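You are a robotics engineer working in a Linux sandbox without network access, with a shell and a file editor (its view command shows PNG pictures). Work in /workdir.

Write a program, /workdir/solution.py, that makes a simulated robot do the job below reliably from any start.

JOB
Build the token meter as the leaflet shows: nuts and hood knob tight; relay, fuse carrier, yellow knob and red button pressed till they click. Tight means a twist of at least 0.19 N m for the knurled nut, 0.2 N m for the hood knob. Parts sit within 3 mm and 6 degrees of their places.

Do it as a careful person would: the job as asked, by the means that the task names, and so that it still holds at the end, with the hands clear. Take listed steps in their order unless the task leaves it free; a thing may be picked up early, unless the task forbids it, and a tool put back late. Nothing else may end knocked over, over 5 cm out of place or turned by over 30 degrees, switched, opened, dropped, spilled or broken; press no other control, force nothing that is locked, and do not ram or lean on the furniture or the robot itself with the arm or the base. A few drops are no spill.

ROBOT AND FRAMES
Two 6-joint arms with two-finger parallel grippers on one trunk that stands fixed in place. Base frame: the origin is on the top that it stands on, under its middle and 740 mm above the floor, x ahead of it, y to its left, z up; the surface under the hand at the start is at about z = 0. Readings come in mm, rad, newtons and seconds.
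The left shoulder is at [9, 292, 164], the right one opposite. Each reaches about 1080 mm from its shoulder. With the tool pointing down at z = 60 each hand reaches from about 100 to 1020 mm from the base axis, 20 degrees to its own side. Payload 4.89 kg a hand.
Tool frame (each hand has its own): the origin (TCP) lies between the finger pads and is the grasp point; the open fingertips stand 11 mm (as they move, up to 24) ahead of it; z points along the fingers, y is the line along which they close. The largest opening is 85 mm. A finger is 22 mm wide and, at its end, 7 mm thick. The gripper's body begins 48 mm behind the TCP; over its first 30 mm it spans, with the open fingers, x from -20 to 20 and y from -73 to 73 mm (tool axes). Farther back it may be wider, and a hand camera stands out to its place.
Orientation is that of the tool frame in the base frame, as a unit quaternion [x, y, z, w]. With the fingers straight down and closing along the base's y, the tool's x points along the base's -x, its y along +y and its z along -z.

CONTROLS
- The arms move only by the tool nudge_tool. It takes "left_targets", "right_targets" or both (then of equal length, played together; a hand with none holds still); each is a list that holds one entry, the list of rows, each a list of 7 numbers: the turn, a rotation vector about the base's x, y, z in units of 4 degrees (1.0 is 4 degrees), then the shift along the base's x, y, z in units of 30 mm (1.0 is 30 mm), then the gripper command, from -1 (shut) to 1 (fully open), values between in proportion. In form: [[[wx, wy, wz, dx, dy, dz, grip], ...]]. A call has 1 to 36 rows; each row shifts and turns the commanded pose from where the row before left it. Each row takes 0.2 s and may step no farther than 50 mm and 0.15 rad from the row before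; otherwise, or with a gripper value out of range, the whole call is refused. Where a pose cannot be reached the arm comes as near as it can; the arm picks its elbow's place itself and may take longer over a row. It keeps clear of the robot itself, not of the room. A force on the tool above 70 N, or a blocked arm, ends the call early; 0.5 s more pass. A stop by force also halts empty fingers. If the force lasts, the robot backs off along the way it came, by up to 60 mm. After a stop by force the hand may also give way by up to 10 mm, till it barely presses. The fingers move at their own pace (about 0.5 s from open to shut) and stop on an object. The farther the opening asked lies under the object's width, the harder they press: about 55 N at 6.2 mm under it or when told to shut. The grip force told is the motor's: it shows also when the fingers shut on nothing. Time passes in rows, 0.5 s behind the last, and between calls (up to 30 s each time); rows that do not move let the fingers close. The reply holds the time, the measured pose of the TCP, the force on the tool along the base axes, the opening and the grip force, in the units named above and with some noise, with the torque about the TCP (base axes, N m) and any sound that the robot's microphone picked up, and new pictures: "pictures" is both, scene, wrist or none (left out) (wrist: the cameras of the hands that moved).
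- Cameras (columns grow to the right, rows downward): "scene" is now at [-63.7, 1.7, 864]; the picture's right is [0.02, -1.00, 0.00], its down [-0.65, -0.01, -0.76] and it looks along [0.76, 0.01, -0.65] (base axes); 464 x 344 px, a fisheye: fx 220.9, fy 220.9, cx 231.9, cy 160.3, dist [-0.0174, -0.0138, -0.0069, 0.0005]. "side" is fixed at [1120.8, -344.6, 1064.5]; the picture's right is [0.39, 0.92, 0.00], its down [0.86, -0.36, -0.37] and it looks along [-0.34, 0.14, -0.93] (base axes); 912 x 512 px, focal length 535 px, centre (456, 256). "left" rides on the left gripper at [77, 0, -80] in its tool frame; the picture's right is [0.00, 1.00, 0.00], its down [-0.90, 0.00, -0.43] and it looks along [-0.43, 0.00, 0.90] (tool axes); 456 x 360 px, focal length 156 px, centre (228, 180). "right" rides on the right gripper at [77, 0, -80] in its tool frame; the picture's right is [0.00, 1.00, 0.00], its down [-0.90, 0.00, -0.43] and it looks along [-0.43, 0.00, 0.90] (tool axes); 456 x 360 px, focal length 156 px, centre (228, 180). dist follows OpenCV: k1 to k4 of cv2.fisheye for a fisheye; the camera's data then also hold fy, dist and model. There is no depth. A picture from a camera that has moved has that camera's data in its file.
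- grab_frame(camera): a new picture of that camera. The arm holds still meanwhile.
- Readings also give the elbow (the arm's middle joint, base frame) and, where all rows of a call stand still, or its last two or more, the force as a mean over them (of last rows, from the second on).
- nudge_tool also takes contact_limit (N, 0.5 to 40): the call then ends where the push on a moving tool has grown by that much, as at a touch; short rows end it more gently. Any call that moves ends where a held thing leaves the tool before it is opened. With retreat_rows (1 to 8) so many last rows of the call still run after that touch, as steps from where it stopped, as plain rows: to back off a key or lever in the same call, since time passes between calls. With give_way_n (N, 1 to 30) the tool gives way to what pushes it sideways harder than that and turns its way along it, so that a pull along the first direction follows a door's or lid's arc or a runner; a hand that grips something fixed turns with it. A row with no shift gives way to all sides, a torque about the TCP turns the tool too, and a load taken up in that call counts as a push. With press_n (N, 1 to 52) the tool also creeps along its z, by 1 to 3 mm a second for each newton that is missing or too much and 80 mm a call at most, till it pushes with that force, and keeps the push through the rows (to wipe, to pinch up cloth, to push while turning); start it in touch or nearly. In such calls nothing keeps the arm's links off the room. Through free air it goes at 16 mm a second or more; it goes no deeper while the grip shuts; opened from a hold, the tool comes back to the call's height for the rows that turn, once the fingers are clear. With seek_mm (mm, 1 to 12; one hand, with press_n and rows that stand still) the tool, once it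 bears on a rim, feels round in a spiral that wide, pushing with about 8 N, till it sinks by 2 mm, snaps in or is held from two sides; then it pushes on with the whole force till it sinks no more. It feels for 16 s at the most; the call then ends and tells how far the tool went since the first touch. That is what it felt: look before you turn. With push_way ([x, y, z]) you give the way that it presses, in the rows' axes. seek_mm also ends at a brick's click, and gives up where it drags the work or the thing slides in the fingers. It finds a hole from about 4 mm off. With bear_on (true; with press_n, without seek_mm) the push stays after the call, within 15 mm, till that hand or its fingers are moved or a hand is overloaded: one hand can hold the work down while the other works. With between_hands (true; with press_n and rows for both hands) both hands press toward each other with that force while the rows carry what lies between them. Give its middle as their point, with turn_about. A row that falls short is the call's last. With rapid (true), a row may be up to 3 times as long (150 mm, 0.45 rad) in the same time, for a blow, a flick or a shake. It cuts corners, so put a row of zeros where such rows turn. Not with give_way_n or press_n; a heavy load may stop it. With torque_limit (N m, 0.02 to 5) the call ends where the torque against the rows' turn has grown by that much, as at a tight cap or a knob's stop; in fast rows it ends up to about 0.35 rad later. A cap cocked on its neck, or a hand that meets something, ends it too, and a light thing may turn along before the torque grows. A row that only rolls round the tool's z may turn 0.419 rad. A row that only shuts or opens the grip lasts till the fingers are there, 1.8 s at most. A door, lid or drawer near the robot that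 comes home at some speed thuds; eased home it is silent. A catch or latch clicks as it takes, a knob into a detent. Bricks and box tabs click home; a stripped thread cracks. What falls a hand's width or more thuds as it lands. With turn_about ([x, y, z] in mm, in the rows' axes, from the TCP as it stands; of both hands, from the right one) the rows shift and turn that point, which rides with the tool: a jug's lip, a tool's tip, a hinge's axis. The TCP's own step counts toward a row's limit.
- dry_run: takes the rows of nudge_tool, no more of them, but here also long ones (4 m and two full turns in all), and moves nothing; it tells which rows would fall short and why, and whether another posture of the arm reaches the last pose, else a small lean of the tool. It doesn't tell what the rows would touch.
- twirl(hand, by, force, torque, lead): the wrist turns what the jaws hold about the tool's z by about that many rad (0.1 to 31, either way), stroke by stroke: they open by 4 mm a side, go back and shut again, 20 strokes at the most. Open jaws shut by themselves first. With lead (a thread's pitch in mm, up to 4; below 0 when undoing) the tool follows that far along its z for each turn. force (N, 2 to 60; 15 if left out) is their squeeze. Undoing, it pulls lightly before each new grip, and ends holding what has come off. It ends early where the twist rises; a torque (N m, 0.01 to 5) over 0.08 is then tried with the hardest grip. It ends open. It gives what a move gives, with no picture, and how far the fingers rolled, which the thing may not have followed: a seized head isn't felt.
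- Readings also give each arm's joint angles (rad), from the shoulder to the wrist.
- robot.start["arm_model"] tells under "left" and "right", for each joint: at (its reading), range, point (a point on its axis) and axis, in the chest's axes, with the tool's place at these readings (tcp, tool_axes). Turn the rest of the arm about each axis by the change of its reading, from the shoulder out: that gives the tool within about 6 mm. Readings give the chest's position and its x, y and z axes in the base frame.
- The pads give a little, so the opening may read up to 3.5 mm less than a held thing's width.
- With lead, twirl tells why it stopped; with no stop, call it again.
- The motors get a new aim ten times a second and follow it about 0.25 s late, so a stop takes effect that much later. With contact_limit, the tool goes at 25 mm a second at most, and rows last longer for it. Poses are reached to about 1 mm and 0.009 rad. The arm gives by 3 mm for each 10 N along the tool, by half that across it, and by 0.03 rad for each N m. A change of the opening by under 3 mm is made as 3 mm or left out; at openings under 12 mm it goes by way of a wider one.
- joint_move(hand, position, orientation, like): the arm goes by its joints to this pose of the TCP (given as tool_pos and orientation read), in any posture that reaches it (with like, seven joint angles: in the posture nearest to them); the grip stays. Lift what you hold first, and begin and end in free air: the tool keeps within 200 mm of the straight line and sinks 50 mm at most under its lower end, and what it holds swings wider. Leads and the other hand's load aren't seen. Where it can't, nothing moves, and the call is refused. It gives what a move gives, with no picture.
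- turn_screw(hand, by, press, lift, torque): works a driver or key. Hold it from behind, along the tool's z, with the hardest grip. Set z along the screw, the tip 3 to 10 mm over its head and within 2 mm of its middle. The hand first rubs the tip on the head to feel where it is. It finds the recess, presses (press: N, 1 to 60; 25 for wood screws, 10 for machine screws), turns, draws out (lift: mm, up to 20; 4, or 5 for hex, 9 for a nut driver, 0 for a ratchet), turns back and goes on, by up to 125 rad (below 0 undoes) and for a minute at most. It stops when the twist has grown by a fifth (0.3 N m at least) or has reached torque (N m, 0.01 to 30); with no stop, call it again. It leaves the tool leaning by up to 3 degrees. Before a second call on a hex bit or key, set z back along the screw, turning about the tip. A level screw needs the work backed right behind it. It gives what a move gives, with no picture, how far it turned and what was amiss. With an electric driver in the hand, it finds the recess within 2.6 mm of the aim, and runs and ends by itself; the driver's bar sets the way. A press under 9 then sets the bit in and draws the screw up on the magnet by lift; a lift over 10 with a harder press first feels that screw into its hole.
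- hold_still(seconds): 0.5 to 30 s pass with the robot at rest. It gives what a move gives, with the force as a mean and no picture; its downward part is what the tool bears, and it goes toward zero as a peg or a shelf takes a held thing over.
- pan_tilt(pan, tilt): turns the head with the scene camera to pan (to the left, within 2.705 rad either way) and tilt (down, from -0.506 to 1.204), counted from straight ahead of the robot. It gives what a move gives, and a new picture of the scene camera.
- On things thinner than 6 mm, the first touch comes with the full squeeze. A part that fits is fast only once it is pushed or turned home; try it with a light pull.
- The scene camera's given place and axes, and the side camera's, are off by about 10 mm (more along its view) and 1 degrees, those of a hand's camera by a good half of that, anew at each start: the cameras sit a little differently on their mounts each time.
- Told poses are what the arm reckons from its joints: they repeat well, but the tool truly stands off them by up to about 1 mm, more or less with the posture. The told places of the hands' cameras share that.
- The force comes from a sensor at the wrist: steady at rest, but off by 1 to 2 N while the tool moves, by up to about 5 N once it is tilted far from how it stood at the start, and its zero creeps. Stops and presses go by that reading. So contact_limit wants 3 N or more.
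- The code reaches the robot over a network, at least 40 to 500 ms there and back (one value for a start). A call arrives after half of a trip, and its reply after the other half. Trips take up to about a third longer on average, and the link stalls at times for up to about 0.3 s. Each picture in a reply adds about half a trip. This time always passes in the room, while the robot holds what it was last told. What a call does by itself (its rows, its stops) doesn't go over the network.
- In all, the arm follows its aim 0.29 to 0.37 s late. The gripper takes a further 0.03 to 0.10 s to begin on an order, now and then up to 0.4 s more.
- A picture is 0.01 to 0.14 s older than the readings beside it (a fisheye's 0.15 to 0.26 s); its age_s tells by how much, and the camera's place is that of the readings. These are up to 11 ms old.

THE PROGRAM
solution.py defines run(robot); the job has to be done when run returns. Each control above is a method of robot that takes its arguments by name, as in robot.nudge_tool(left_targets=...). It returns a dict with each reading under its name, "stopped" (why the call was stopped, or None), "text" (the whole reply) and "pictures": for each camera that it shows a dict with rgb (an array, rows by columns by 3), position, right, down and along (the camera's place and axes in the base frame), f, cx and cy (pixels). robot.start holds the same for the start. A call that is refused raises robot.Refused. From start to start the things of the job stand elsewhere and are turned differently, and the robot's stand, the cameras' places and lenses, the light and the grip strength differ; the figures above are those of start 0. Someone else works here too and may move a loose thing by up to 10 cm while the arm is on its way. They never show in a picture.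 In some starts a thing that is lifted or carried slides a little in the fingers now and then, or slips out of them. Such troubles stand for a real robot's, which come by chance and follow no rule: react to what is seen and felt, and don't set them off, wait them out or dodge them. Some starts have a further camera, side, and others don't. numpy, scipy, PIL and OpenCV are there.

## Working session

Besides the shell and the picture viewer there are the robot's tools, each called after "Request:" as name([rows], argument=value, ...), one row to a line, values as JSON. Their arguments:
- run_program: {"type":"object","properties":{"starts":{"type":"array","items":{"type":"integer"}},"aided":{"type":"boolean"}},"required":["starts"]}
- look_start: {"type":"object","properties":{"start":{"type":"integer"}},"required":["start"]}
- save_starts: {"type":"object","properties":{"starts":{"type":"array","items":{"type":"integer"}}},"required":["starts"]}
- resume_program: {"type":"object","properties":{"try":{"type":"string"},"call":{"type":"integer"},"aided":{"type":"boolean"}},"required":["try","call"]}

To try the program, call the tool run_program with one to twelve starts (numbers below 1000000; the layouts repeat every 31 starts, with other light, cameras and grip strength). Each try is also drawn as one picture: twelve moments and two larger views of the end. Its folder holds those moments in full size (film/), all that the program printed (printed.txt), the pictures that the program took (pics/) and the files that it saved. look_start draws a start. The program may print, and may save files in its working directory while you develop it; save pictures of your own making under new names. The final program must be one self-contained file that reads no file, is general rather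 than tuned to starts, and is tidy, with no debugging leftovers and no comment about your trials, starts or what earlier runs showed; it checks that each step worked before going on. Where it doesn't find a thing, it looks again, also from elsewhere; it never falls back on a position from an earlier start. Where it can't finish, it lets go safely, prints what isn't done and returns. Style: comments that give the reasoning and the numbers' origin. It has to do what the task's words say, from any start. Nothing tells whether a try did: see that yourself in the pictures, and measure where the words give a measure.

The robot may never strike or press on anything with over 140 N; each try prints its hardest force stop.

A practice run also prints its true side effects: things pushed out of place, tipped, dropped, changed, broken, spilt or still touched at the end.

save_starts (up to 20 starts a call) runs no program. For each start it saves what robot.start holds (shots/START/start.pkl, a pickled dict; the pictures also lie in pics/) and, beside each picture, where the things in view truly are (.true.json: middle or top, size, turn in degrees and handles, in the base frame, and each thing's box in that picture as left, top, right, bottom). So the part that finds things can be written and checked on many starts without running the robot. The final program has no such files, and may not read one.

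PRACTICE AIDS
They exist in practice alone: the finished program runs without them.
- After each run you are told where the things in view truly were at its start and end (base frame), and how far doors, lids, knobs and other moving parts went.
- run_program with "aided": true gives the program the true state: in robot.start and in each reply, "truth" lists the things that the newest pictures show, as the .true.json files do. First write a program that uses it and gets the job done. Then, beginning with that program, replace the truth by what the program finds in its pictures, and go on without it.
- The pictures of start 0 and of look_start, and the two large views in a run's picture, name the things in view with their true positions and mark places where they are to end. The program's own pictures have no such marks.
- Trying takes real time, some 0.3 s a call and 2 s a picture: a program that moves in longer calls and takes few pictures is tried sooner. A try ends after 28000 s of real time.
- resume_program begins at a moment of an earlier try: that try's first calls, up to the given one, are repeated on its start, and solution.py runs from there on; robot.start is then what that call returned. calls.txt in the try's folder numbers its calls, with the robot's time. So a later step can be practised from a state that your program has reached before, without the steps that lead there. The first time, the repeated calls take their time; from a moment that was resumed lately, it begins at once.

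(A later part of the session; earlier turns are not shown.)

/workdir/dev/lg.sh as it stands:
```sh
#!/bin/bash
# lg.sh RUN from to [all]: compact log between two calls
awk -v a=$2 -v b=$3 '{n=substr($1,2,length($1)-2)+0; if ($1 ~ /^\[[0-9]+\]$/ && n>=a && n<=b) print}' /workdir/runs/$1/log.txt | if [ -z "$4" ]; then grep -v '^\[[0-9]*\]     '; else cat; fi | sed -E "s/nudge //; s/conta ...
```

```bash
cd /workdir && cat src/m8_job.py
```

```text
# ---------------------------------------------------------------- the job

PARKED = {'left': shift(500, 450, 380) @ DOWN, 'right': shift(560, -600, 340) @ DOWN}
CAMERA = shift(77, 0, -80)
# Points over which each hand takes a picture, so that every part shows in two or more.
STATIONS = {'right': ((680, -240), (860, -230), (860, -540), (650, -560)),
            'left': ((650, 170), (860, 240))}
OFFSETS = np.mgrid[-3:3.1:0.25, -3:3.1:0.25].reshape(2, -1).T   # where a seat may truly be
SQUEEZE = 12.0   # an opening this far under a part's width gives the full grip
TIGHT = 0.28     # N m; the job asks for 0.19 and 0.2, and the sensor is good to about 0.03
# The rolls between which the fingers work a nut. Beyond them they would strike the cover's handle.
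STROKE = (-66, 34)
PATIENCE = 8     # failures in a row after which a part is given up


def overlooks(point, heights, headings=(0, 40, -40, 180), leans=(0, 10, 20, 30, 40)):
    """Tool poses from which the camera sees the point from that high over it, clear of the pads."""
    for height, lean, heading in itertools.product(heights, leans, headings):
        back = height * math.tan(math.radians(7 + lean))
        yield (shift(*point) @ turn('z', heading) @ shift(-back, 0, height) @ turn('y', -lean)
               @ DOWN @ inv(CAMERA))


def nearest_first(point):
    return SIDES[::-1] if point[1] > 60 else SIDES


def close_looks(tool):
    """Tool poses from which the camera sees what lies between the fingers of that pose."""
    return (tool @ shift(-aside, 0, -back) for back in (50, 75, 100, 140)
            for aside in (65, 40, 20, 0))


def is_seated(thing, step, place):
    """Whether a loose part stands in its seat already, as when it was let go there."""
    offsets = (change(place @ turn('z', yaw), thing.pose) for yaw in thing.kind.turns)
    return any(math.hypot(*off[:2]) < 2.5 and off[2] < step.engaged
               and np.linalg.norm(off[3:]) < (5 if thing.kind.size[0] > 30 else 14)
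               for off in offsets)


def take_as_upside_down(hand, thing):
    """Corrects the belief about a part whose two ends look alike, held or not."""
    thing.pose = turned_over(thing.kind, thing.pose)
    hand.load = [(turned_over(thing.kind, held), boxes) for held, boxes in hand.load]


class Job:
    def __init__(self, robot):
        self.hands = {side: Hand(robot, side) for side in SIDES}
        self.bench = Bench()
        self.to_do = list(STEPS)
        self.surveys = 0
        self.misses = []   # the tool poses of the grasps that failed since the last good one

    def use(self, side):
        """That hand, once the other one is out of its way."""
        for other in self.hands.values():
            if other.side != side and apart(other.aim, PARKED[other.side])[0] > 5:
                other.travel(PARKED[other.side], self.bench.room())
        return self.hands[side]

    # ------------------------------------------------------------ looking

    def overlook(self, point, *poses, sides=None):
        """A picture of the point from the first of these overlooks for which a hand has room."""
        for side in sides or nearest_first(point):
            tools = np.array(list(overlooks(point, *poses)))
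            tools = tools[clearance(side, tools, 85, self.bench.room()) > 4 * CLEAR]
            if len(tools):
                hand = self.use(side)
                hand.opening = 85.0
                return [hand.look(tools, self.bench.room())]
        return []

    def surround(self, point, height, sides=None):
        """Pictures of the point from its left and its right."""
        return [view for way in (1, -1) for view in self.overlook(
            point[:2] - (0, 40 * way), [height], way * np.array((90, 60, 30, 0)), sides=sides)]

    def inspect(self, thing):
        """Close, slanting pictures of a part from as many sides as can be reached."""
        point, views = thing.middle(), []
        heights = (75 + max(thing.kind.size)) * np.array((1, 1.3, 1.7))
        for side in nearest_first(point):
            for heading in (0, 90, 180, -90) if len(views) < 3 else ():
                views += self.overlook(point, heights, heading + np.array((0, 30, -30)),
                                       (25, 40, 10), sides=[side])
        for view in views: keep('inspect', view, kind=thing.kind.name, pose=thing.pose)  #D
        return views

    def prepare(self):
        """Calibrates the cameras and finds the leaflet, the plate and the parts."""
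        bench, views = self.bench, []
        for hand in self.hands.values():
            pair = [View(hand)]
            hand.opening = 40.0
            hand.rise(max(400 - hand.tool[2, 3], 0), 30, pictures='wrist')
            pair.append(View(hand))
            calibrate_on_fingers(hand, pair)
            views += pair
        self.find_leaflet(views)
        self.find_parts()
        self.locate_meter()

    def find_leaflet(self, views):
        leaflet = Thing(LEAFLET, np.eye(4))
        # The plate and the hood side by side look a little like it, so an early match must be good.
        for height, enough in ((440, 1.8), (500, 1.7), (560, 1.4)):
            for point in ((560, -240), (700, -420), (700, -60)):
                views = views + self.overlook(point, [height], sides=['right'])
            score, leaflet.pose = self.bench.find(leaflet, views, ((330, 800), AREA[1]), [shift()])
            if score > enough * SURE:
                self.bench.leaflet = leaflet
                return
        raise Trouble('the leaflet, which the arms must keep clear of, was not found')

    def survey(self):
        """Pictures of the whole mat, from other places than the last time."""
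        height, dx, dy = ((325, 0, 0), (250, 40, 130), (250, -40, -130))[self.surveys % 3]
        self.surveys += 1
        views = [view for side, points in STATIONS.items() for x, y in points
                 for view in self.overlook((x + dx, y + dy), [height], sides=[side])]
        for view in views: keep('survey', view)  #D
        return views

    def find_parts(self):
        """Finds the plate and the parts. While one of them is doubtful, it adds more pictures."""
        bench, views = self.bench, []
        for enough in (1.3 * SURE, 1.15 * SURE, 0):
            views += self.survey()
            if bench.take_stock([PLATE, *(step.kind for step in STEPS)], views) > enough:
                break
        bench.plate = next((thing for thing in bench.things if thing.kind is PLATE), None)
        if not bench.plate:
            raise Trouble('the back plate was not found')
        bench.plate.fitted, bench.plate.lost = True, False

    def locate_meter(self):
        """Measures the meter from all sides, and searches for it if it has been moved."""
        bench = self.bench
        for _ in range(3):
            at = bench.plate.pose[:3, 3]
            views = (self.overlook(at, [260], sides=['right']) + self.surround(at, 200, ['right'])
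                     + self.overlook(at, [220], (150, -150), sides=['right']))
            for view in views: keep('plate', view, kind=PLATE.name, pose=bench.plate.pose)  #D
            if (bench.measure_meter(views, (6, 4, 3, 2, 1.5))
                    and bench.measure_meter(views, camera=1)):
                return
            bench.find_meter(views)
        raise Trouble('the back plate is not to be found')

    def locate(self, kind):
        """Finds a loose part of that kind. Returns it and the pictures that show it."""
        bench = self.bench
        if not any(thing.kind is kind for thing in bench.loose()):
            bench.things.append(Thing(kind, bench.plate.pose, lost=True))
        thing = next(thing for thing in bench.loose() if thing.kind is kind)
        if not thing.lost:
            at = thing.pose[:3, 3]
            views = self.overlook(at[:2], [260])
            for view in views: keep('high', view, kind=kind.name, pose=thing.pose)  #D
            if views and (bench.recognise(thing, views)
                          or bench.recognise(thing, views + self.surround(at, 200))):
                bench.refresh(views[0], thing)
                return thing, views
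        return thing, self.hunt(thing)

    def hunt(self, thing):
        """Looks for a part that may lie any way up: round where it was, then all over the mat."""
        bench, was, at = self.bench, thing.pose, thing.middle()
        thing.lost, height = True, 200 + 0.6 * max(thing.kind.size)
        for area in (around(at, 250), AREA, AREA):
            views = (self.survey() if area is AREA
                     else self.overlook(at[:2], [height + 50]) + self.surround(at, height))
            for view in views: keep('around', view, kind=thing.kind.name, pose=thing.pose)  #D
            best = (0.0, was, [])
            for point in itertools.islice(bench.traces(thing, views, area), 3) if views else ():
                thing.pose = shift(*(point - at)) @ was
                close = self.inspect(thing)
                note('trace', point, len(close)); dump(self, 'hunt', thing=bench.things.index(thing), point=point)  #D
                if close:
                    found = (*bench.identify(thing, close, point), close)
                    best = max(best, found, key=lambda match: match[0])
                # Another part of its colour may come near this score.
                if best[0] > 1.4 * SURE:
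                    break
            if best[0] > 1.2 * SURE:
                thing.pose, thing.lost = best[1], False
                return best[2]
            thing.pose = was
        raise Trouble(f'the {thing.kind.name} was not found')

    # ------------------------------------------------------------ handling

    def take(self, thing, grasp, views):
        """Closes the fingers on the part. Returns a picture of it as it is gripped."""
        hand, bench, kind = self.use(grasp.side), self.bench, thing.kind
        # From close by one side will do, unless the part's height and slant are unknown too.
        on_mat = lies_flat(kind, thing.pose)
        views = [] if on_mat else list(views)
        hand.opening = 85.0
        looks = [*close_looks(thing.pose @ grasp.tool), *overlooks(thing.middle(), (170, 220))]
        views.append(hand.look(looks, bench.room()))
        keep('close', views[-1], kind=kind.name, pose=thing.pose)  #D
        reaches = (9, 6, 4, 3, 2, 1.5) if on_mat else (3, 2)
        T, share = bench.refine(thing, thing.pose, views, reaches)
        note('close', change(thing.pose, T), share)  #D
        if share < 0.25:
            raise Trouble(f'the {kind.name} is not where it was seen')
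        way = way_up(T @ grasp.tool)
        above = shift(*(40 * way)) @ T @ grasp.tool
        # Wider fingers hide less of the part, but on the meter there is no room for them.
        hand.grip(grasp.gap + 20 * on_mat)
        hand.travel(above, bench.room(), pictures='wrist')
        keep('above', View(hand), kind=kind.name, pose=T)  #D
        thing.pose, share = bench.refine(thing, T, [*views, View(hand)], (3, 2, 1.5, 1.5))
        note('above', change(T, thing.pose), share)  #D
        goal = thing.pose @ grasp.tool
        hand.opening = grasp.gap
        hand.settle(shift(*(40 * way)) @ goal)
        if hand.lower(goal[2, 3], 5, way) and hand.tool[2, 3] > goal[2, 3] + grasp.slack:
            raise Trouble(f'the fingers met something over the {kind.name}')
        hand.grip(grasp.width - SQUEEZE, pictures='wrist')
        # The opening reads true to 0.4 mm; a round part may be gripped a little off its middle.
        closed, under = hand.gap, 0.4 + 0.03 * grasp.width
        if not (-under < closed - grasp.width < 2.5 if on_mat else abs(closed - grasp.width) < 5):
            hand.grip(grasp.gap)
            raise Trouble(f'the fingers closed to {closed} mm on the {kind.name}')
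        # The pads square and centre the part across their faces.
        held = inv(grasp.tool)
        held[[0, 2], 3] = (inv(hand.tool) @ thing.pose)[[0, 2], 3]
        hand.load, hand.clicked, thing.lost = [(held, kind.bulk)], False, not on_mat
        keep('gripped', View(hand), kind=kind.name, pose=hand.tool @ held)  #D
        return View(hand)

    def lift(self, hand, thing):
        """Lifts the part off the mat, or clear of the meter's rods."""
        T = hand.tool @ hand.load[0][0]
        height = 40 if lies_flat(thing.kind, thing.pose) else 92 - extent(thing.kind, T)[0][2]
        # The heaviest part weighs under 4 N. More means that it is caught on something.
        if hand.rise(max(height, 10), 5, contact_limit=8):
            thing.pose = hand.tool @ hand.load[0][0]
            self.release(hand)
            raise Trouble(f'the {thing.kind.name} is stuck')

    def set_down(self, hand, thing, spot):
        """Carries the part to that pose on the mat and lets go once it stands."""
        goal = spot @ inv(hand.load[0][0])
        hand.travel(shift(z=22) @ goal, self.bench.room(thing))
        hand.lower(goal[2, 3] - 10, 4)
        note('set down', hand.tool[2, 3] - goal[2, 3])  #D
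        # If it touches too early or too late, it is not held as was thought.
        thing.lost |= abs(hand.tool[2, 3] - goal[2, 3]) > 2.5 or not lies_flat(thing.kind, spot)
        thing.pose = spot
        self.release(hand)

    def release(self, hand, play=7):
        """Opens by that much and takes the fingers straight up, out of the way."""
        hand.load = []
        hand.grip(hand.gap + play)
        hand.rise(max(40, 95 - hand.tool[2, 3]), 5)

    def seat(self, hand, thing, step, goal):
        """Lowers the part into its seat. Where it bears on the rim, it tries again a little aside.

        The measured place is good to about 1 mm, and the tightest seats have 0.5 mm of play. Each
        miss rules out the places round it, and the likeliest place left is tried next. A touch
        below the rim means that the part has met the bevel round the seat.
        """
        chance, touches = np.exp(-(OFFSETS ** 2).sum(1) / 3), np.zeros((0, 3))
        near = np.linalg.norm(OFFSETS[:, None] - OFFSETS, axis=-1) < 0.7
        for k in range(12 if step.kind is HOOD else 30):
            dips = touches[:, 2].max(initial=0) - touches[:, 2]
            beside = np.linalg.norm(OFFSETS[:, None] - touches[:, :2], axis=-1) < 1.5
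            offset = OFFSETS[(near @ (chance * (1 + 4 * beside[:, dips > 1.2].any(1)))).argmax()]
            hand.settle(shift(*offset, step.entry + 3) @ goal, 5)
            hand.lower(goal[2, 3] - 4)
            touches = np.vstack([touches, (hand.tool - goal)[:3, 3]])
            note('lowered', k, touches[-1])  #D
            if touches[-1, 2] < step.engaged:
                return
            for tried, left in ((touches[-1, :2], 0.1), (offset, 0.6)):
                chance[np.linalg.norm(OFFSETS - tried, axis=1) < 0.7] *= left
            hand.rise(step.entry + 3 - touches[-1, 2], 3)
        raise Trouble(f'the {step.kind.name} does not go into its seat')

    def click_in(self, hand, thing, goal):
        """Presses the part till it clicks, and lets go."""
        kind, home = thing.kind, goal[2, 3]
        # The right way up, a block is a tight fit. Upside down it drops in, and never clicks.
        loose = hand.press(45, home + 1.5) < 13 and kind in BLOCKS
        hand.press(18 if loose else 45, home - 3)
        hand.ease_off()
        note('pressed', (hand.tool - goal)[:3, 3], loose, hand.clicked)  #D
        if hand.clicked or not loose:
            self.release(hand)
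        if not hand.clicked and not loose:
            # It slid in the pads. The shut fingertips can push harder.
            top = pose(apply(thing.pose, (0, 0, kind.size[2] + fingertip(0))), goal[:3, :3])
            hand.grip(0)
            hand.settle(shift(z=18) @ top)
            hand.lower(top[2, 3] - 3)
            hand.press(55, top[2, 3] - 3)
            hand.ease_off()
            note('tip pressed', (hand.tool - top)[:3, 3], hand.clicked)  #D
            hand.rise(30)
        if not hand.clicked:
            if kind in BLOCKS:
                take_as_upside_down(hand, thing)
            raise Trouble(f'the {kind.name} does not click')

    def screw_down(self, hand, thing, goal):
        """Turns the part down its thread of 1 mm pitch, stroke by stroke, till it is tight."""
        kind = thing.kind
        width, left = kind.grips[0].width, hand.tool[2, 3] - goal[2, 3]
        hand.load = []
        hand.grip(width + 4)
        # From here on the fingers turn about the thread's axis, wherever they held the part.
        on_axis = (thing.pose @ tool_for(kind.grips[0], 0, 0))[:3, 3]
        hand.settle(shift(z=left) @ pose(on_axis, goal[:3, :3]))
        centre = shift(z=-left) @ hand.aim
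        for stroke in range(34):
            # The fingers stay high enough for their links to pass over the return rod.
            first, last = (shift(z=max(left, 2.5)) @ centre @ turn('z', a) for a in STROKE)
            hand.swing(first, width + 4, 20)
            idle = hand.twist
            # A light push starts the thread. Slow strokes near its end keep the stop gentle.
            snug = hand.swing(shift(z=-2 * (stroke < 4)) @ last, width - SQUEEZE,
                              14 if left > 0.7 else 6, torque_limit=0.12)
            left -= apart(first, hand.tool)[1] / 360
            note('stroke', apart(first, hand.tool)[1], snug, left, hand.twist - idle)  #D
            if hand.gap < width - 4.5:
                raise Trouble(f'the {kind.name} is no longer between the fingers')
            # The rest goes in small steps, and the twist is read at rest after each.
            while snug and apart(hand.aim, last)[1] > 4:
                hand.move(hand.aim @ turn('z', 3))
                note('twist', apart(first, hand.tool)[1], hand.twist - idle)  #D
                snug = hand.twist - idle > 0.05
                if hand.twist - idle > TIGHT:
                    self.release(hand, 4)
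                    if left > 2.5:
                        raise Trouble(f'the {kind.name} jams before the end of its thread')
                    return
        self.release(hand, 4)
        raise Trouble(f'the {kind.name} does not get tight')

    def insert(self, thing, step, end, gripped):
        """Brings the held part over its place and into its seat. Returns its pose when home."""
        hand, bench, kind = gripped.hand, self.bench, thing.kind
        base, held = bench.base_of(step), hand.load[0][0]
        place = inv(base.pose) @ end
        view = hand.look((shift(z=step.entry + z) @ end @ inv(held) for z in range(12, 120, 8)),
                         bench.room(thing))
        keep('held', view, kind=kind.name, pose=view.tool @ held)  #D
        thing.pose = view.tool @ held
        if has_slid(gripped, view, kind.shape, held):
            raise Trouble(f'the {kind.name} has slid in the fingers')
        # The hood hides the whole plate, but its pegs guide it from 3 mm off.
        if kind is not HOOD and not bench.measure_meter([view]):
            raise Trouble('the meter is not where it was')
        if base is not bench.plate:
            bench.measure_part(base, view)
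        self.seat(hand, thing, step, base.pose @ place @ inv(held))
        return base.pose @ place

    def finish(self, hand, thing, step, end):
        """Makes the seated part fast, lets go, and looks whether it sits in its place."""
        bench, goal = self.bench, end @ inv(hand.load[0][0])
        thing.pose = end
        if step.finish == 'screw':
            self.screw_down(hand, thing, goal)
        elif step.finish == 'click':
            try:
                self.click_in(hand, thing, goal)
            finally:
                thing.fitted = hand.clicked
        else:
            self.release(hand)
        # A click or a tight thread is proof enough.
        thing.fitted = step.finish != 'set'
        hand.opening = 85.0
        view = hand.look([*close_looks(goal), *overlooks(thing.middle(), (170, 220))], bench.room())
        keep('fitted', view, kind=thing.kind.name, pose=thing.pose, plate=bench.plate.pose)  #D
        if not bench.measure_part(thing, view) and not thing.fitted:
            raise Trouble(f'the {thing.kind.name} does not sit in its place')
        thing.fitted = True

    # ------------------------------------------------------------ step by step

    def plan(self, thing, fits):
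        """The next transfer.

        Only if there is no other may the elbow pass the leaflet more closely, or a grasp that
        has failed be tried again.
        """
        # On the open mat a single miss is chance, and no fault of the grasp.
        chance = len(self.misses) < 2 and lies_flat(thing.kind, thing.pose)
        for avoid, spare in itertools.product(([] if chance else self.misses, []), (0, -5)):
            room = self.bench.room(thing, spare=spare)
            for option in Transfers(thing, fits, room, avoid).options():
                return option
        raise Trouble(f'no hand can bring the {thing.kind.name} to its place')

    def transfer(self, thing, step, grasp, end, home, views):
        """Takes the part home, or to a spot on the mat. If it will not go home, it is put back."""
        hand = self.hands[grasp.side]
        gripped = self.take(thing, grasp, views)
        self.lift(hand, thing)
        if not home:
            return self.set_down(hand, thing, end)
        try:
            self.finish(hand, thing, step, self.insert(thing, step, end, gripped))
        except Trouble as trouble:
            if hand.load and not isinstance(trouble, Slipped):
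                note('putting back', trouble)  #D
                self.lift(hand, thing)
                self.set_down(hand, thing, gripped.tool @ hand.load[0][0])
            raise

    def advance(self, thing, views, step, only_fetch):
        """Moves the part once: to a better spot on the mat, or home. Returns whether it is done."""
        bench = self.bench
        if step.kind is HOOD and lies_flat(HOOD, thing.pose):
            # Once in the hand, the hood hides the meter.
            self.locate_meter()
        place = bench.base_of(step).pose @ step.place
        fits = list(fitting_choices(step.kind, place, bench.room(*bench.things)))
        if not fits:
            raise Trouble(f'no hand reaches the place of the {step.kind.name}')
        if step.finish != 'set' and is_seated(thing, step, place):
            note('SEATED', change(place, thing.pose))  #D
            grasp, end = fits[0]
            thing.pose = shift(z=(thing.pose - end)[2, 3]) @ end
            self.finish(self.take(thing, grasp, views).hand, thing, step, end)
            return True
        grasp, end, home = self.plan(thing, fits)
        note('plan', thing.kind.name, grasp.side, round(math.degrees(math.acos(min(1, -(thing.pose @ grasp.tool)[2, 2])))), grasp.width, home, grasp.play, six(thing.pose), six(end))  #D
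        if not (home and only_fetch):
            self.misses.append(thing.pose @ grasp.tool)
            self.transfer(thing, step, grasp, end, home, views)
            self.misses = []
        return home

    def do(self, step, only_fetch=False):
        """Repeats till the part is home. After any trouble it looks afresh at meter and part."""
        in_a_row = 0
        for _ in range(30):
            thing = None
            try:
                if in_a_row and step.kind is not HOOD:
                    self.locate_meter()
                thing, views = self.locate(step.kind)
                if self.advance(thing, views, step, only_fetch):
                    return
                in_a_row = 0
            except Trouble as trouble:
                print(f'{step.kind.name}: {trouble}')
                note('TROUBLE', trouble)  #D
                for hand in self.hands.values():
                    if hand.load:
                        thing.pose = hand.tool @ hand.load[0][0]
                self.let_go()
                if thing and thing.fitted:
                    return
                if thing:
                    thing.lost = True
                in_a_row += 1
                if in_a_row == PATIENCE:
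                    break
        raise Trouble(f'the {step.kind.name} could not be fitted')

    def let_go(self):
        """Puts down whatever a hand still holds, right where it is, and lifts low hands."""
        for hand in self.hands.values():
            with contextlib.suppress(Trouble):
                if hand.load and hand.gap > hand.opening + 2:
                    hand.lower(20, 4)
                    self.release(hand)
            hand.load = []
            with contextlib.suppress(Trouble):
                if hand.tool[2, 3] < 120:
                    hand.rise(50, 5, contact_limit=15)

    def build(self):
        if 'STATE' in globals(): restore(self); self.prepare = lambda: None  #D
        self.prepare()
        while self.to_do:
            note('STEP', len(STEPS) - len(self.to_do), self.to_do[0].kind.name); dump(self)  #D
            if self.to_do[0].kind is HOOD:
                # The hood would bar the way to parts that lie far behind the meter.
                for step in self.to_do[1:]:
                    self.do(step, only_fetch=True)
            self.do(self.to_do[0])
            if self.to_do.pop(0).kind is HOOD:
                self.bench.close_meter()

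    def withdraw(self):
        self.let_go()
        for side in SIDES:
            with contextlib.suppress(Trouble):
                self.use(side)


def run(robot):
    robot = Spy(robot)  #D
    job = Job(robot)
    try:
        job.build()
        print('The token meter is built.')
    except (Trouble, robot.Refused) as trouble:
        note(traceback.format_exc())  #D
        print(f'Stopped: {trouble}. Not fitted:', ', '.join(step.kind.name for step in job.to_do))
    job.withdraw()
```

```bash
cd /workdir && cat src/m5_grasps.py src/m6_hand.py
```

```text
# ---------------------------------------------------------------- choosing grasps

SIDES = ('right', 'left')
LEANS = sorted(range(-55, 56, 5), key=abs)
ASIDES = sorted(np.linspace(-0.4, 0.4, 9), key=abs)   # off the middle, as shares of the length


@dataclasses.dataclass(eq=False)
class Grasp:
    """A hand's tool pose in the frame of the part that it holds."""
    side: str
    tool: np.ndarray
    width: float
    play: float = 10.0   # how much wider the fingers open to pass the part
    slack: float = 1.5   # how much higher they may stop and still hold it

    @property
    def gap(self):
        return min(self.width + self.play, 85.0)


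def tool_for(grip, yaw, lean):
    """The tool pose for a grip, leaning about the closing line so that the pads stay flat."""
    a = math.radians(abs(lean))
    # The pad's end has cut corners; this is how far they hang below a point 8 mm up the pad.
    hang = max(8 * math.cos(a) + 8 * math.sin(a), 5 * math.cos(a) + 11 * math.sin(a))
    return (flat(grip.x, grip.y, yaw + (90 if grip.axis == 'x' else 0), grip.tips + hang)
            @ turn('y', lean) @ DOWN @ shift(z=8 - fingertip(grip.width)))


def upright(T):
    return T[2, 2] > 0.7


def extent(kind, T):
    """The lowest and highest corner of the box round a part in the pose T."""
    x, y, z = kind.size
    corners = apply(T, list(itertools.product((-x / 2, x / 2), (-y / 2, y / 2), (0, z))))
    return corners.min(0), corners.max(0)


def resting(kind, T):
    """The part turned as in T, with its middle over the origin and its underside at z = 0."""
    low, high = extent(kind, T)
    return shift(*(-(low + high)[:2] / 2), -low[2]) @ T


def rests(kind):
    """The ways in which a part can rest: upright, upside down, or with its top toward x."""
    lying = [turn('y', 90) @ turn('z', spin) for spin in (0, 90, 180, 270)]
    return [resting(kind, T.round()) for T in (np.eye(4), turn('x', 180), *lying)]


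def stance(kind, T):
    """Splits a pose into the rest that is nearest to it and the frame in which it rests so."""
    rest = max(rests(kind), key=lambda rest: rest[2, :3] @ T[2, :3])
    return T @ inv(rest), rest


def lies_flat(kind, T):
    """Whether a part in that pose rests on the mat, as nearly as pictures can tell."""
    frame = stance(kind, T)[0]
    return abs(frame[2, 3]) < 2.5 and frame[2, 2] > math.cos(math.radians(7))


def unrolled(kind, T):
    """Any roll about its axis will do for a round part. With this one, its y axis lies level."""
    if kind.turns != ROUND or abs(T[2, 2]) > 0.99:
        return T
    return T @ turn('z', math.degrees(math.atan2(-T[2, 1], -T[2, 0])))


def turned_over(kind, T):
    return T @ shift(z=kind.size[2]) @ turn('x', 180)


def grasps_on(kind, rest, leans, sides=SIDES, grips=None):
    """Grasps from above on a part that rests so, the most upright first."""
    yaws = (0, 180)
    if upright(rest):
        grips = grips or kind.grips
    else:
        x, y, z = 2 * extent(kind, rest)[1] * (1, 1, 0.5)
        grips = grips or [Grip(axis, width, max(2, z - 16)) for axis, width in (('y', y), ('x', x))]
    if kind.turns == ROUND and abs(rest[2, 2]) > 0.7:
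        yaws = ROUND
    return [Grasp(side, inv(rest) @ tool_for(grip, yaw, lean), grip.width)
            for lean in leans for side in sides for grip in grips for yaw in yaws
            if grip.width < 81]


def tight_grasps(kind, T, depth, play):
    """Every grasp of that depth on a part that may be slanted or hemmed in, the steepest first."""
    grasps, is_round = [], kind.turns == ROUND
    leans = [lean for lean in LEANS if lean % 15 == 0]
    for rest, solid in itertools.product(rests(kind), kind.bulk[:1] if is_round else kind.bulk):
        low, high = np.sort(apply(rest, np.reshape(solid, (2, 3))), axis=0)
        middle, size = (low + high) / 2, high - low
        if rest[2, :3] @ T[2, :3] > 0.5 and np.median(size) > 11.5:
            # A round part on its side has to be held below its axis.
            top = middle[2] + 2 if is_round and not rest[2, 2] else high[2]
            tips = max(top - depth, 2)
            grips = [Grip('xy'[k], size[k], tips, *(middle + aside * size * (k, 1 - k, 0))[:2])
                     for aside in ASIDES[:1 if is_round else None] for k in (0, 1)]
            grasps += [dataclasses.replace(grasp, play=play, slack=max(top - tips - 4, 1))
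                       for grasp in grasps_on(kind, rest, leans, grips=grips)]
    downward = {grasp: np.abs(T[2, :3] @ grasp.tool[:3, :3]) for grasp in grasps}
    return sorted((grasp for grasp, (_, y, z) in downward.items() if y < 0.75 and z > 0.6),
                  key=lambda grasp: -downward[grasp][2].round(2))


def landings(kind, grasp):
    """The poses in which a grasp can let the part go, with 55 degrees of lean at most.

    The flat parts do not stand on edge, but fall upright from a slant of up to 60 degrees.
    """
    level = [rest for rest in rests(kind) if abs(rest[2, :3] @ grasp.tool[:3, 1]) < 0.01]
    slants = [resting(kind, turn(axis, tilt)) for axis in 'xy'
              for tilt in (20, -20, 35, -35, 50, -50) if kind in (BOARD, COVER)]
    return [rest for rest in level + slants if (rest @ grasp.tool)[2, 2] < -0.57]


def fallen(landing):
    """The rest in which a part ends that was let go so."""
    return np.eye(4) if landing[2, 2] > 0.5 else landing


def way_up(tools):
    """The direction that leads most steeply up along the faces of the pads."""
    across = tools[..., :3, 1]
    return unit((0, 0, 1) - across[..., 2:] * across)


def grasp_clearance(kind, grasp, poses, room):
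    """For each pose of the part, the least room while the hand comes down to it and closes."""
    hand = Solids([(np.eye(4), finger_boxes(grasp.gap) + HAND_BOXES)])
    passes = (kind.turns == ROUND or
              Solids([(np.eye(4), kind.bulk)]).distance_to_solids(hand, grasp.tool[None])[0] > 0.5)
    tools = np.reshape(poses, (-1, 4, 4)) @ grasp.tool
    least = np.where(passes & (hand.lowest(tools) > 1), np.inf, -1)
    for height, gap in ((0, grasp.gap), (20, grasp.gap), (40, grasp.gap), (0, grasp.width)):
        left = least > 0
        if left.any():
            there = tools[left]
            there[:, :3, 3] += height * way_up(there)
            least[left] = np.minimum(least[left], clearance(grasp.side, there, gap, room, (), True))
    return least


def workable(kind, grasp, poses, room, need=CLEAR):
    return grasp_clearance(kind, grasp, poses, room) > need


def fitting_choices(kind, place, room):
    """Grasps that can put a part in its place, each with the pose in which the part then ends."""
    # Only the hood has play enough to go on from a leaning hand, or from the far arm.
    grasps = (grasps_on(kind, np.eye(4), (0, -10, 10, -20, 20, -30, 30)) if kind is HOOD
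              else grasps_on(kind, np.eye(4), (0,), ['right'], kind.grips[:1]))
    for grasp in grasps:
        if kind.turns == ROUND:
            ends = [place @ tool_for(kind.grips[0], 0, 0) @ inv(grasp.tool)]
        else:
            ends = [place @ turn('z', yaw) for yaw in kind.turns]
        for end in ends:
            tools = [shift(z=z) @ end @ grasp.tool for z in (0, 90)]
            if (clearance(grasp.side, tools, grasp.width, room) > 2 * CLEAR).all():
                yield grasp, end
                break


def righting_choices(kind, rest, sides):
    """Grasps that lean by about 45 degrees, each with the rest a quarter turn nearer upright."""
    for yaw in (0,) if rest[0, 2] > 0.7 else (0, 90, 180, 270):
        before = turn('z', yaw) @ rest
        x, y, z = 2 * extent(kind, before)[1] * (1, 1, 0.5)
        after = stance(kind, turn('y', -90) @ before)[1]
        # Toward the end that comes up, since the leaning pads hang 11.3 mm below where they hold.
        grip = Grip('y', y, max(1.7, z / 2 - 10), max(x / 8, 13 - x / 2))
        for lean, side, sign in itertools.product((45, 52, 38), sides, (1, -1)):
            if y < 81:
                tool = tool_for(grip, 90 - 90 * sign, sign * lean)
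                yield Grasp(side, inv(before) @ tool, y), after


def free_spots(kind, rest, room, near):
    """Poses in which the part would rest on open mat, the nearest first."""
    places = sorted(itertools.product(range(580, 960, 30), range(-640, 260, 30)),
                    key=lambda at: math.dist(at, near))
    spots = np.array([flat(x, y, yaw) for x, y in places for yaw in range(0, 360, 30)]) @ rest
    return spots[room.distance_to_solids(Solids([(np.eye(4), kind.bulk)]), spots) > 22]


class Transfers:
    """Plans how a part gets to its place.

    A part that lies on its side, or where no fitting grasp reaches it, is first set down on a
    spot from which the rest can be done. The tool poses to avoid are those of failed grasps.
    """

    def __init__(self, thing, fits, room, avoid=()):
        self.kind, self.start, self.fits, self.room = thing.kind, thing.pose, fits, room
        self.avoid = avoid
        self.near = (thing.pose[:2, 3] + 2 * fits[0][1][:2, 3]) / 3
        self.spots, self.destinations = {}, {}

    def moves(self, rest, leans, sides):
        """Grasps on the part as it rests, each with the rest in which it can set the part down."""
        plain = [(grasp, rest) for grasp in grasps_on(self.kind, rest, leans, sides)]
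        return plain if upright(rest) else [*righting_choices(self.kind, rest, sides), *plain]

    def onward(self, rest, stops):
        """Grasps from which the part reaches its place with that many more stops on the mat."""
        if stops:
            return (grasp for grasp, after in self.moves(rest, (0, -20, 20), ['right'])
                    if self.destination(grasp, after, stops - 1) is not None)
        return (grasp for grasp, _ in self.fits if upright(rest))

    def destination(self, grasp, rest, stops):
        """The nearest spot that this grasp can serve and an onward grasp can take from."""
        key = (grasp.side, grasp.tool.tobytes(), rest.tobytes(), stops)
        if key not in self.destinations:
            self.destinations[key] = next(self.handovers(grasp, rest, stops), None)
        return self.destinations[key]

    def handovers(self, grasp, landing, stops):
        kind, rest = self.kind, fallen(landing)
        if next(self.onward(rest, stops), None) is None:
            return
        if rest.tobytes() not in self.spots:
            self.spots[rest.tobytes()] = free_spots(kind, rest, self.room, self.near)
        spots, slant = self.spots[rest.tobytes()], inv(rest) @ landing
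        for chunk in np.array_split(spots, len(spots) // 200 + 1):
            # With room to spare, since the part will not end exactly on the spot.
            chunk = chunk[workable(kind, grasp, chunk @ slant, self.room, 2 * CLEAR)]
            for second in self.onward(rest, stops) if len(chunk) else ():
                yield from chunk[workable(kind, second, chunk, self.room, 3 * CLEAR)] @ slant

    def room_for(self, grasp):
        """The room for a grasp on the part as it lies; none if much the same has failed."""
        tool = self.start @ grasp.tool
        if any(apart(tool, other)[0] < 5 and np.abs(np.diag(inv(tool) @ other)).min() > 0.93
               for other in self.avoid):
            return -1
        return grasp_clearance(self.kind, grasp, self.start, self.room)[0]

    def first_stops(self, moves, *needs):
        """The moves that have the needed room, each with its spot; those with few stops first."""
        room_for = functools.cache(self.room_for)
        for stops, need, (grasp, after) in itertools.product(range(3), needs, moves):
            if (stops or upright(fallen(after))) and room_for(grasp) > need:
                spot = self.destination(grasp, after, stops)
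                if spot is not None:
                    yield grasp, spot, False

    def options(self):
        """Next transfers, the best first: a grasp, where it leads, and if that is the place."""
        kind, rest = self.kind, stance(self.kind, self.start)[1]
        if lies_flat(kind, self.start):
            for grasp, end in self.fits if upright(rest) else ():
                if self.room_for(grasp) > CLEAR:
                    yield grasp, end, True
            yield from self.first_stops(self.moves(rest, LEANS, SIDES), 3 * CLEAR, CLEAR)
            yield from self.first_stops(self.moves(rest, LEANS, SIDES), 0.5)
        # The less room there is, the less the fingers open and the shallower they hold.
        for depth, play, need in ((16, 10, 2), (16, 6, 1), (12, 6, 1), (9, 6, 1),
                                  (12, 5, 0.2), (9, 5, 0.2), (6, 5, 0.2), (4, 5, 0.1)):
            moves = [(grasp, after) for grasp in tight_grasps(kind, self.start, depth, play)
                     for after in landings(kind, grasp)]
            yield from self.first_stops(sorted(moves, key=lambda move: -move[1][2, 2]), need)


# ---------------------------------------------------------------- one hand

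class Hand:
    """Moves one arm and keeps its last readings."""

    def __init__(self, robot, side):
        self.robot, self.side = robot, side
        self.opening = 85.0
        self.mount = np.eye(4)   # how the camera truly sits, seen from where it is told to be
        self.load = []           # the pose in the tool frame and the boxes of what it holds
        self.clicked = False
        self.read(robot.start)
        self.aim = self.tool

    def read(self, reply):
        self.reply = reply
        axes = Rotation.from_quat(reply[f'{self.side}_orientation']).as_matrix()
        self.tool = pose(reply[f'{self.side}_tool_pos'], axes)
        self.gap = reply[f'{self.side}_finger_gap']
        self.force = np.array(reply[f'{self.side}_ft_force'])
        self.twist = reply[f'{self.side}_moment'][2]
        # A push fit snaps as it goes home and pops as it comes out again.
        for sound in re.findall(r'\b(snap|pop)\b', reply['text']):
            self.clicked = sound == 'snap'

    def row(self, a, b):
        spin = Rotation.from_matrix(b[:3, :3] @ a[:3, :3].T).as_rotvec(degrees=True)
        return [*(spin / 4).tolist(), *((b - a)[:3, 3] / 30).tolist(), self.opening / 42.5 - 1]

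    def send(self, tools, pictures=None, **limit):
        """Runs through the poses, one row each. Returns whether the limit ended it early."""
        for first in range(0, len(tools), 36):
            batch = tools[first:first + 36]
            options = {f'{self.side}_targets': [list(map(self.row, [self.aim, *batch], batch))]}
            if pictures and first + 36 >= len(tools):
                options['pictures'] = pictures
            self.read(self.robot.nudge_tool(**options, **limit))
            stopped = self.reply['stopped'] or ''
            self.follow(batch[-1], stopped)
            if 'asked' in stopped:
                return True
            if 'left the tool' in stopped:
                raise Slipped(f'the part slipped out of the {self.side} hand')
            if stopped:
                raise Trouble(stopped)
        return False

    def follow(self, goal, stopped):
        """Keeps track of the pose that the motors aim at, since rows count from there."""
        if "row's line" in stopped:
            a, b, at = (to_chart(self.side, T) for T in (self.aim, goal, self.tool))
            self.aim = from_chart(np.array([a + unit(b - a) * (unit(b - a) @ (at - a))]))[0]
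        elif stopped or np.linalg.norm(self.force) < 3 and apart(goal, self.tool)[0] > 8:
            note('resync', apart(goal, self.tool))  #D
            self.aim = self.tool
        else:
            self.aim = goal

    def move(self, goal, stride=20, **options):
        a, b = to_chart(self.side, self.aim), to_chart(self.side, goal)
        return self.send(from_chart(steps_between(a, b, stride, 6)), **options)

    def rise(self, height, stride=10, **options):
        return self.move(shift(z=height) @ self.aim, stride, **options)

    def lower(self, height, limit=5, way=np.array((0, 0, 1))):
        """Goes down along the way till the TCP is at that height. Returns whether it touched."""
        step = way * (height - self.tool[2, 3]) / way[2]
        return self.move(shift(*step) @ self.aim, 2, contact_limit=limit)

    def swing(self, goal, opening, stride, **limit):
        """Sets the fingers, then rolls the wrist to the goal by so many degrees a row."""
        angle, self.opening = change(self.aim, goal)[5], opening
        angles = np.linspace(-angle, 0, math.ceil(abs(angle) / stride) + 1)
        return self.send([self.aim, *(goal @ turn('z', a) for a in angles)], **limit)

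    def grip(self, opening, **options):
        self.opening = min(max(opening, 0.0), 85.0)
        self.send([self.aim] * 2, **options)

    def settle(self, goal, stride=8):
        """Goes to the goal and makes up for the miss. The joints step by about 1 mm at the tool."""
        self.move(goal, stride)
        for _ in range(3):
            if np.hypot(*(goal - self.tool)[:2, 3]) < 0.55 and apart(self.tool, goal)[1] < 0.6:
                break
            self.move(nudged(self.aim, 0.8 * change(self.tool, goal)))

    def press(self, most, deepest):
        """Pushes down till a click, that force or that height of the TCP.

        The arm gives about 1 mm for each 2 N, so a stroke of 3 mm adds 6 N at most. Returns the
        greatest force that was borne before the last stroke.
        """
        borne = 0.0
        for _ in range(20):
            if self.clicked or self.force[2] > most or self.tool[2, 3] < deepest:
                break
            borne = max(borne, self.force[2])
            self.rise(-3, 1)
        return borne

    def ease_off(self):
        for _ in range(4):
            if self.force[2] > 4:
                self.rise(self.force[2] / 2 - 1, 3)

    def way_to(self, goal, room):
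        return route(self.side, self.aim, goal, max(self.gap, self.opening), room, self.load)

    def travel(self, goal, room, **options):
        """Goes to the goal by a way that is clear of the room."""
        corners = self.way_to(goal, room)
        if corners is None:
            raise Trouble(f'the {self.side} hand has no free way to {goal[:3, 3].round()}')
        tools = []
        for a, b in zip(corners, corners[1:]):
            # The arm follows 0.3 s late and would cut a corner at which the rows do not wait.
            leg = list(from_chart(steps_between(a, b, 25 if self.load else 35, 6)))
            tools += leg + leg[-1:]
        self.send(tools + tools[-1:], **options)

    def look(self, tools, room):
        """Takes a picture from the first of these poses that it can get to."""
        for tool in tools:
            if (clearance(self.side, tool, self.opening, room, self.load)[0] > 2 * CLEAR
                    and self.way_to(tool, room)):
                self.travel(tool, room, pictures='wrist')
                return View(self)
        raise Trouble(f'the {self.side} hand has no room for a look')
```

```bash
cd /workdir && ls runs | tail -30; dev/lg.sh 023_123 560 830 2>/dev/null | cut -c1-190 | head -120
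```

```text
019_start100
019_start101
019_start102
020_start103
020_start104
020_start105
020_start106
020_start107
020_start108
021_start110
021_start111
021_start112
021_start113
021_start114
021_start115
022_start116
022_start117
022_start118
023_start120
023_start121
023_start122
023_start123
023_start124
023_start125
023_start126
023_start127
023_start128
023_start129
023_start130
023_start131
```

```bash
cd /workdir && dev/lg.sh 023_start123 560 830 | cut -c1-190 | head -140
```

```text
[561] stroke 99.79 False 4.45 0.05
[563] stroke 99.85 False 4.17 0.03
[565] stroke 99.59 False 3.9 0.02
[567] stroke 99.79 False 3.62 0.02
[569] stroke 99.79 False 3.34 0.03
[571] stroke 99.59 False 3.07 0.01
[573] stroke 99.59 False 2.79 0.03
[575] stroke 99.44 False 2.51 0.04
[577] stroke 99.44 False 2.24 0.02
[579] stroke 99.44 False 1.96 0.02
[581] resync (4.988846857256838, 45.17663979067798)
[581] stroke 54.88 True 1.81 -0.08
[582] twist 56.83 0.08
[583] twist 59.75 0.16
[584] twist 62.51 0.21
[585] twist 65.75 0.24
[586] twist 68.5 0.28
[587] twist 71.98 0.19
[588] twist 74.91 0.13
[589] twist 77.99 0.12
[590] twist 80.6 0.29
[593] part knurled nut [ 0.4 -0.62 0. ] 0.8
[593] STEP 9 knurled nut
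[594] recognise knurled nut 1.52 [ 3.26 1.2 -0.01 -0. -0. 0. ]
[594] plan knurled nut right 10 24.8 False 10.0 [ 915.98 -146.35 -0.01 -0. -0. 15.01] [820. -70. 0. 0. 0. 90.]
[595] close [ 0.5 0.04 -0.01 -0. 0. 0.01] 0.69
[597] above [-0.01 0.2 -0.02 -0. 0. 0.01] 0.77
[605] set down -0.13
[608] recognise knurled nut 1.67 [-1.34 -1.3 -0.01 -0. 0. 0.01]
[608] plan knurled nut right 0 24.8 True 10.0 [821.3 -71.34 -0.01 -0. -0. 90.01] [ 740.05 -155.88 36.59 0.01 0.01 90.31]
[609] close [ 0.12 -0.3 -0. 0. -0. 0.01] 0.73
[611] above [ 0.17 0.06 0. -0. 0. 0.01] 0.83
[615] TROUBLE the fingers met something over the knurled nut
[621] meter [ 0.03 -0.15 -0.03 0.06] 0.79
[621] meter [ 0.42 0.06 0.09 0.02 -0.11 0.11 -0.01 0.01 -0.17 0. ] 0.79
[624] lead [799.54 -53.04 7.75] 0.71
[629] trace [799.54 -53.04 7.75] 4
[629] identify knurled nut 0.35 [806.74 -63.38 9.2 -0.22 0.01 175.28] [-1. 0. 0.]
[629] lead [819.54 -29.04 15.75] 0.68
[633] trace [819.54 -29.04 15.75] 3
[633] identify knurled nut 0.3 [827.96 -60.62 36.3 -21.71 -40.51 -53.47] [-1. 0. 0.]
[633] lead [835.54 -1.04 7.75] 0.63
[638] trace [835.54 -1.04 7.75] 4
[638] identify knurled nut 0.29 [844.97 -3.77 1.44 7.33 22.79 -35.14] [-1. 0. 0.]
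[646] lead [786. -62. 55.75] 0.64
[652] trace [786. -62. 55.75] 4
[652] identify knurled nut 0.48 [795.7 -74.86 37.07 -7.66 -23.4 -35.68] [-1. 0. 0.]
[652] lead [818. -18. 55.75] 0.54
[657] trace [818. -18. 55.75] 4
[657] identify knurled nut 0.67 [833.55 -17.85 36.64 -4.73 -14.33 -36.36] [-1. 0. 0.]
[657] lead [838. 10. 55.75] 0.45
[660] resync (8.127115109311562, 0.916712916000863)
[664] trace [838. 10. 55.75] 5
[664] identify knurled nut 0.62 [853.05 17.5 38.53 -2.16 -6.4 -37.28] [-1. 0. 0.]
[672] lead [830. -74. 7.75] 0.55
[678] trace [830. -74. 7.75] 4
[678] identify knurled nut 1.61 [830.23 -74.42 0.12 -0. 0. -74.95] [0. 0. 1.]
[678] plan knurled nut right 0 24.8 True 10.0 [830.23 -74.42 0.12 -0. 0. -74.95] [ 740.51 -155.7 36.01 0.01 0.01 90.12]
[679] close [ 0.27 -0.33 -0.14 0. 0. 0.01] 0.73
[681] above [-0.06 0.14 -0.01 0. -0. 0.01] 0.78
[686] TROUBLE the fingers met something over the knurled nut
[692] meter [-0.03 0.02 0.02 -0.09] 0.79
[692] meter [-0.1 -0.02 -0.2 -0.04 -0.03 0.09 0.02 0.03 -0.07 0. ] 0.79
[695] lead [760.1 -64.68 39.75] 0.62
[700] trace [760.1 -64.68 39.75] 4
[700] identify knurled nut 0.55 [ 743.31 -79.9 41.98 -39.39 -19.49 -122.41] [-1. 0. 0.]
[700] lead [832.1 -72.68 15.75] 0.54
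[705] trace [832.1 -72.68 15.75] 4
[705] identify knurled nut 2.05 [830.28 -74.56 0.15 0. 0. 35.36] [0. 0. 1.]
[705] plan knurled nut right 0 24.8 True 10.0 [830.28 -74.56 0.15 0. 0. 35.36] [ 740.54 -155.68 36.01 0.01 0.01 90.06]
[706] close [-0.19 0.11 -0.15 -0. -0. 0. ] 0.65
[708] above [ 0.24 -0.12 -0.01 -0. 0. 0.01] 0.72
[713] TROUBLE the fingers met something over the knurled nut
[714] resync (8.368476810059349, 2.560799245669571)
[719] meter [ 0.15 -0.17 0.01 0.06] 0.79
[719] meter [ 0.36 -0.07 0.07 -0.02 -0.1 0.21 -0.03 0.03 -0.25 -0. ] 0.79
[722] lead [764.33 -72.54 15.75] 0.64
[727] trace [764.33 -72.54 15.75] 4
[727] identify knurled nut 0.35 [753.18 -85.03 0.01 -0. 0. 141.03] [-1. 0. 0.]
[727] lead [732.33 -64.54 15.75] 0.57
[732] trace [732.33 -64.54 15.75] 4
[732] identify knurled nut 0.46 [ 725.57 -63.45 0.01 0. 0. -127.83] [-1. 0. 0.]
[732] lead [796.33 -48.54 23.75] 0.54
[737] trace [796.33 -48.54 23.75] 4
[737] identify knurled nut 0.24 [807.82 -46.43 10.71 18.58 26.55 -68.21] [ 0. 0. -1.]
[744] lead [834. -74. 7.75] 0.41
[750] trace [834. -74. 7.75] 4
[750] identify knurled nut 1.77 [830.17 -74.32 0.16 0. -0. 0.03] [0. 0. 1.]
[750] plan knurled nut right 0 24.8 True 10.0 [830.17 -74.32 0.16 0. -0. 0.03] [ 741.09 -155.37 36. 0.01 0.01 89.82]
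[751] close [ 0.25 -0.17 -0.16 -0. -0. 0. ] 0.8
[753] above [-0.09 -0.07 -0.02 0. -0. 0. ] 0.77
[757] TROUBLE the fingers met something over the knurled nut
[763] meter [ 0.06 0.11 -0.02 -0.13] 0.79
[763] meter [ 0.12 0.03 -0.15 0.06 -0.06 0.05 -0.11 -0.03 -0.06 -0. ] 0.79
[766] lead [760.33 -72.55 15.75] 0.63
[771] trace [760.33 -72.55 15.75] 4
[771] identify knurled nut 0.38 [756.28 -97.07 11.85 -20.06 32.99 60.34] [ 0. 0. -1.]
[771] lead [728.33 -64.55 15.75] 0.56
[772] resync (8.383049811180486, 0.26374078499546233)
[776] trace [728.33 -64.55 15.75] 4
[776] identify knurled nut 0.44 [ 727.96 -65.71 0. -0. -0. -127.32] [-1. 0. 0.]
[776] lead [828.33 -72.55 7.75] 0.52
[781] trace [828.33 -72.55 7.75] 4
[781] identify knurled nut 1.47 [830.09 -74.48 0.02 0. 0. 159.11] [0. 0. 1.]
[781] plan knurled nut right 0 24.8 True 10.0 [830.09 -74.48 0.02 0. 0. 159.11] [ 741.13 -155.35 36. -0. 0.01 -0.25]
[782] close [-0.14 -0.44 -0.03 -0. -0. 0.01] 0.84
[784] above [ 0. 0.08 0.04 0. -0. 0. ] 0.83
[788] TROUBLE the fingers met something over the knurled nut
[794] meter [0.01 0.17 0.06 0.22] 0.77
[794] meter [-0.57 0.13 0.34 0.04 0.33 -0.65 0.07 -0.06 0.69 -0. ] 0.78
[797] lead [812.34 -72.2 7.75] 0.72
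[802] trace [812.34 -72.2 7.75] 4
[802] identify knurled nut 0.35 [816.85 -80.12 2.93 -35.23 12.23 138. ] [-1. 0. 0.]
[802] lead [832.34 -48.2 15.75] 0.71
[807] trace [832.34 -48.2 15.75] 4
[807] identify knurled nut 0.19 [816.04 -40.39 3.61 22.42 -7.62 140.97] [-1. 0. 0.]
[807] lead [792.34 -96.2 7.75] 0.69
[812] trace [792.34 -96.2 7.75] 4
[812] identify knurled nut 0.38 [791.2 -95.89 6.59 9.28 28.78 -34.92] [-1. 0. 0.]
[819] lead [818. -18. 55.75] 0.57
[825] trace [818. -18. 55.75] 4
[825] identify knurled nut 0.54 [834.3 -38.4 56.59 -12.33 -37.72 -34.77] [-1. 0. 0.]
[825] lead [794. -50. 63.75] 0.54
[829] resync (9.03436574515118, 0.30010747401914767)
[830] trace [794. -50. 63.75] 4
[830] identify knurled nut 0.39 [817.62 -59.81 56.93 -11.42 -34.97 -34.94] [-1. 0. 0.]
[830] lead [766. -66. 55.75] 0.51
```

```bash
cd /workdir && ls runs/023_start123 | head -30; cat runs/023_start123/printed.txt | head -30
```

```text
calls.txt
film
film.png
log.txt
pics
printed.txt
solution.py
state.pkl
text.txt
views.pkl
transformer: the part slipped out of the right hand
relay: the relay does not click
fuse carrier: the fuse carrier does not click
fuse carrier: the part slipped out of the right hand
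knurled nut: the fingers met something over the knurled nut
knurled nut: the fingers met something over the knurled nut
knurled nut: the fingers met something over the knurled nut
knurled nut: the fingers met something over the knurled nut
knurled nut: the fingers met something over the knurled nut
red button: the fingers met something over the red button
red button: the fingers met something over the red button
red button: stopped in row 2 (right hand): the force on the tool passed its limit at 72 N (the readings are from after the stop); the commanded pose is now the measured one
The token meter is built.
```

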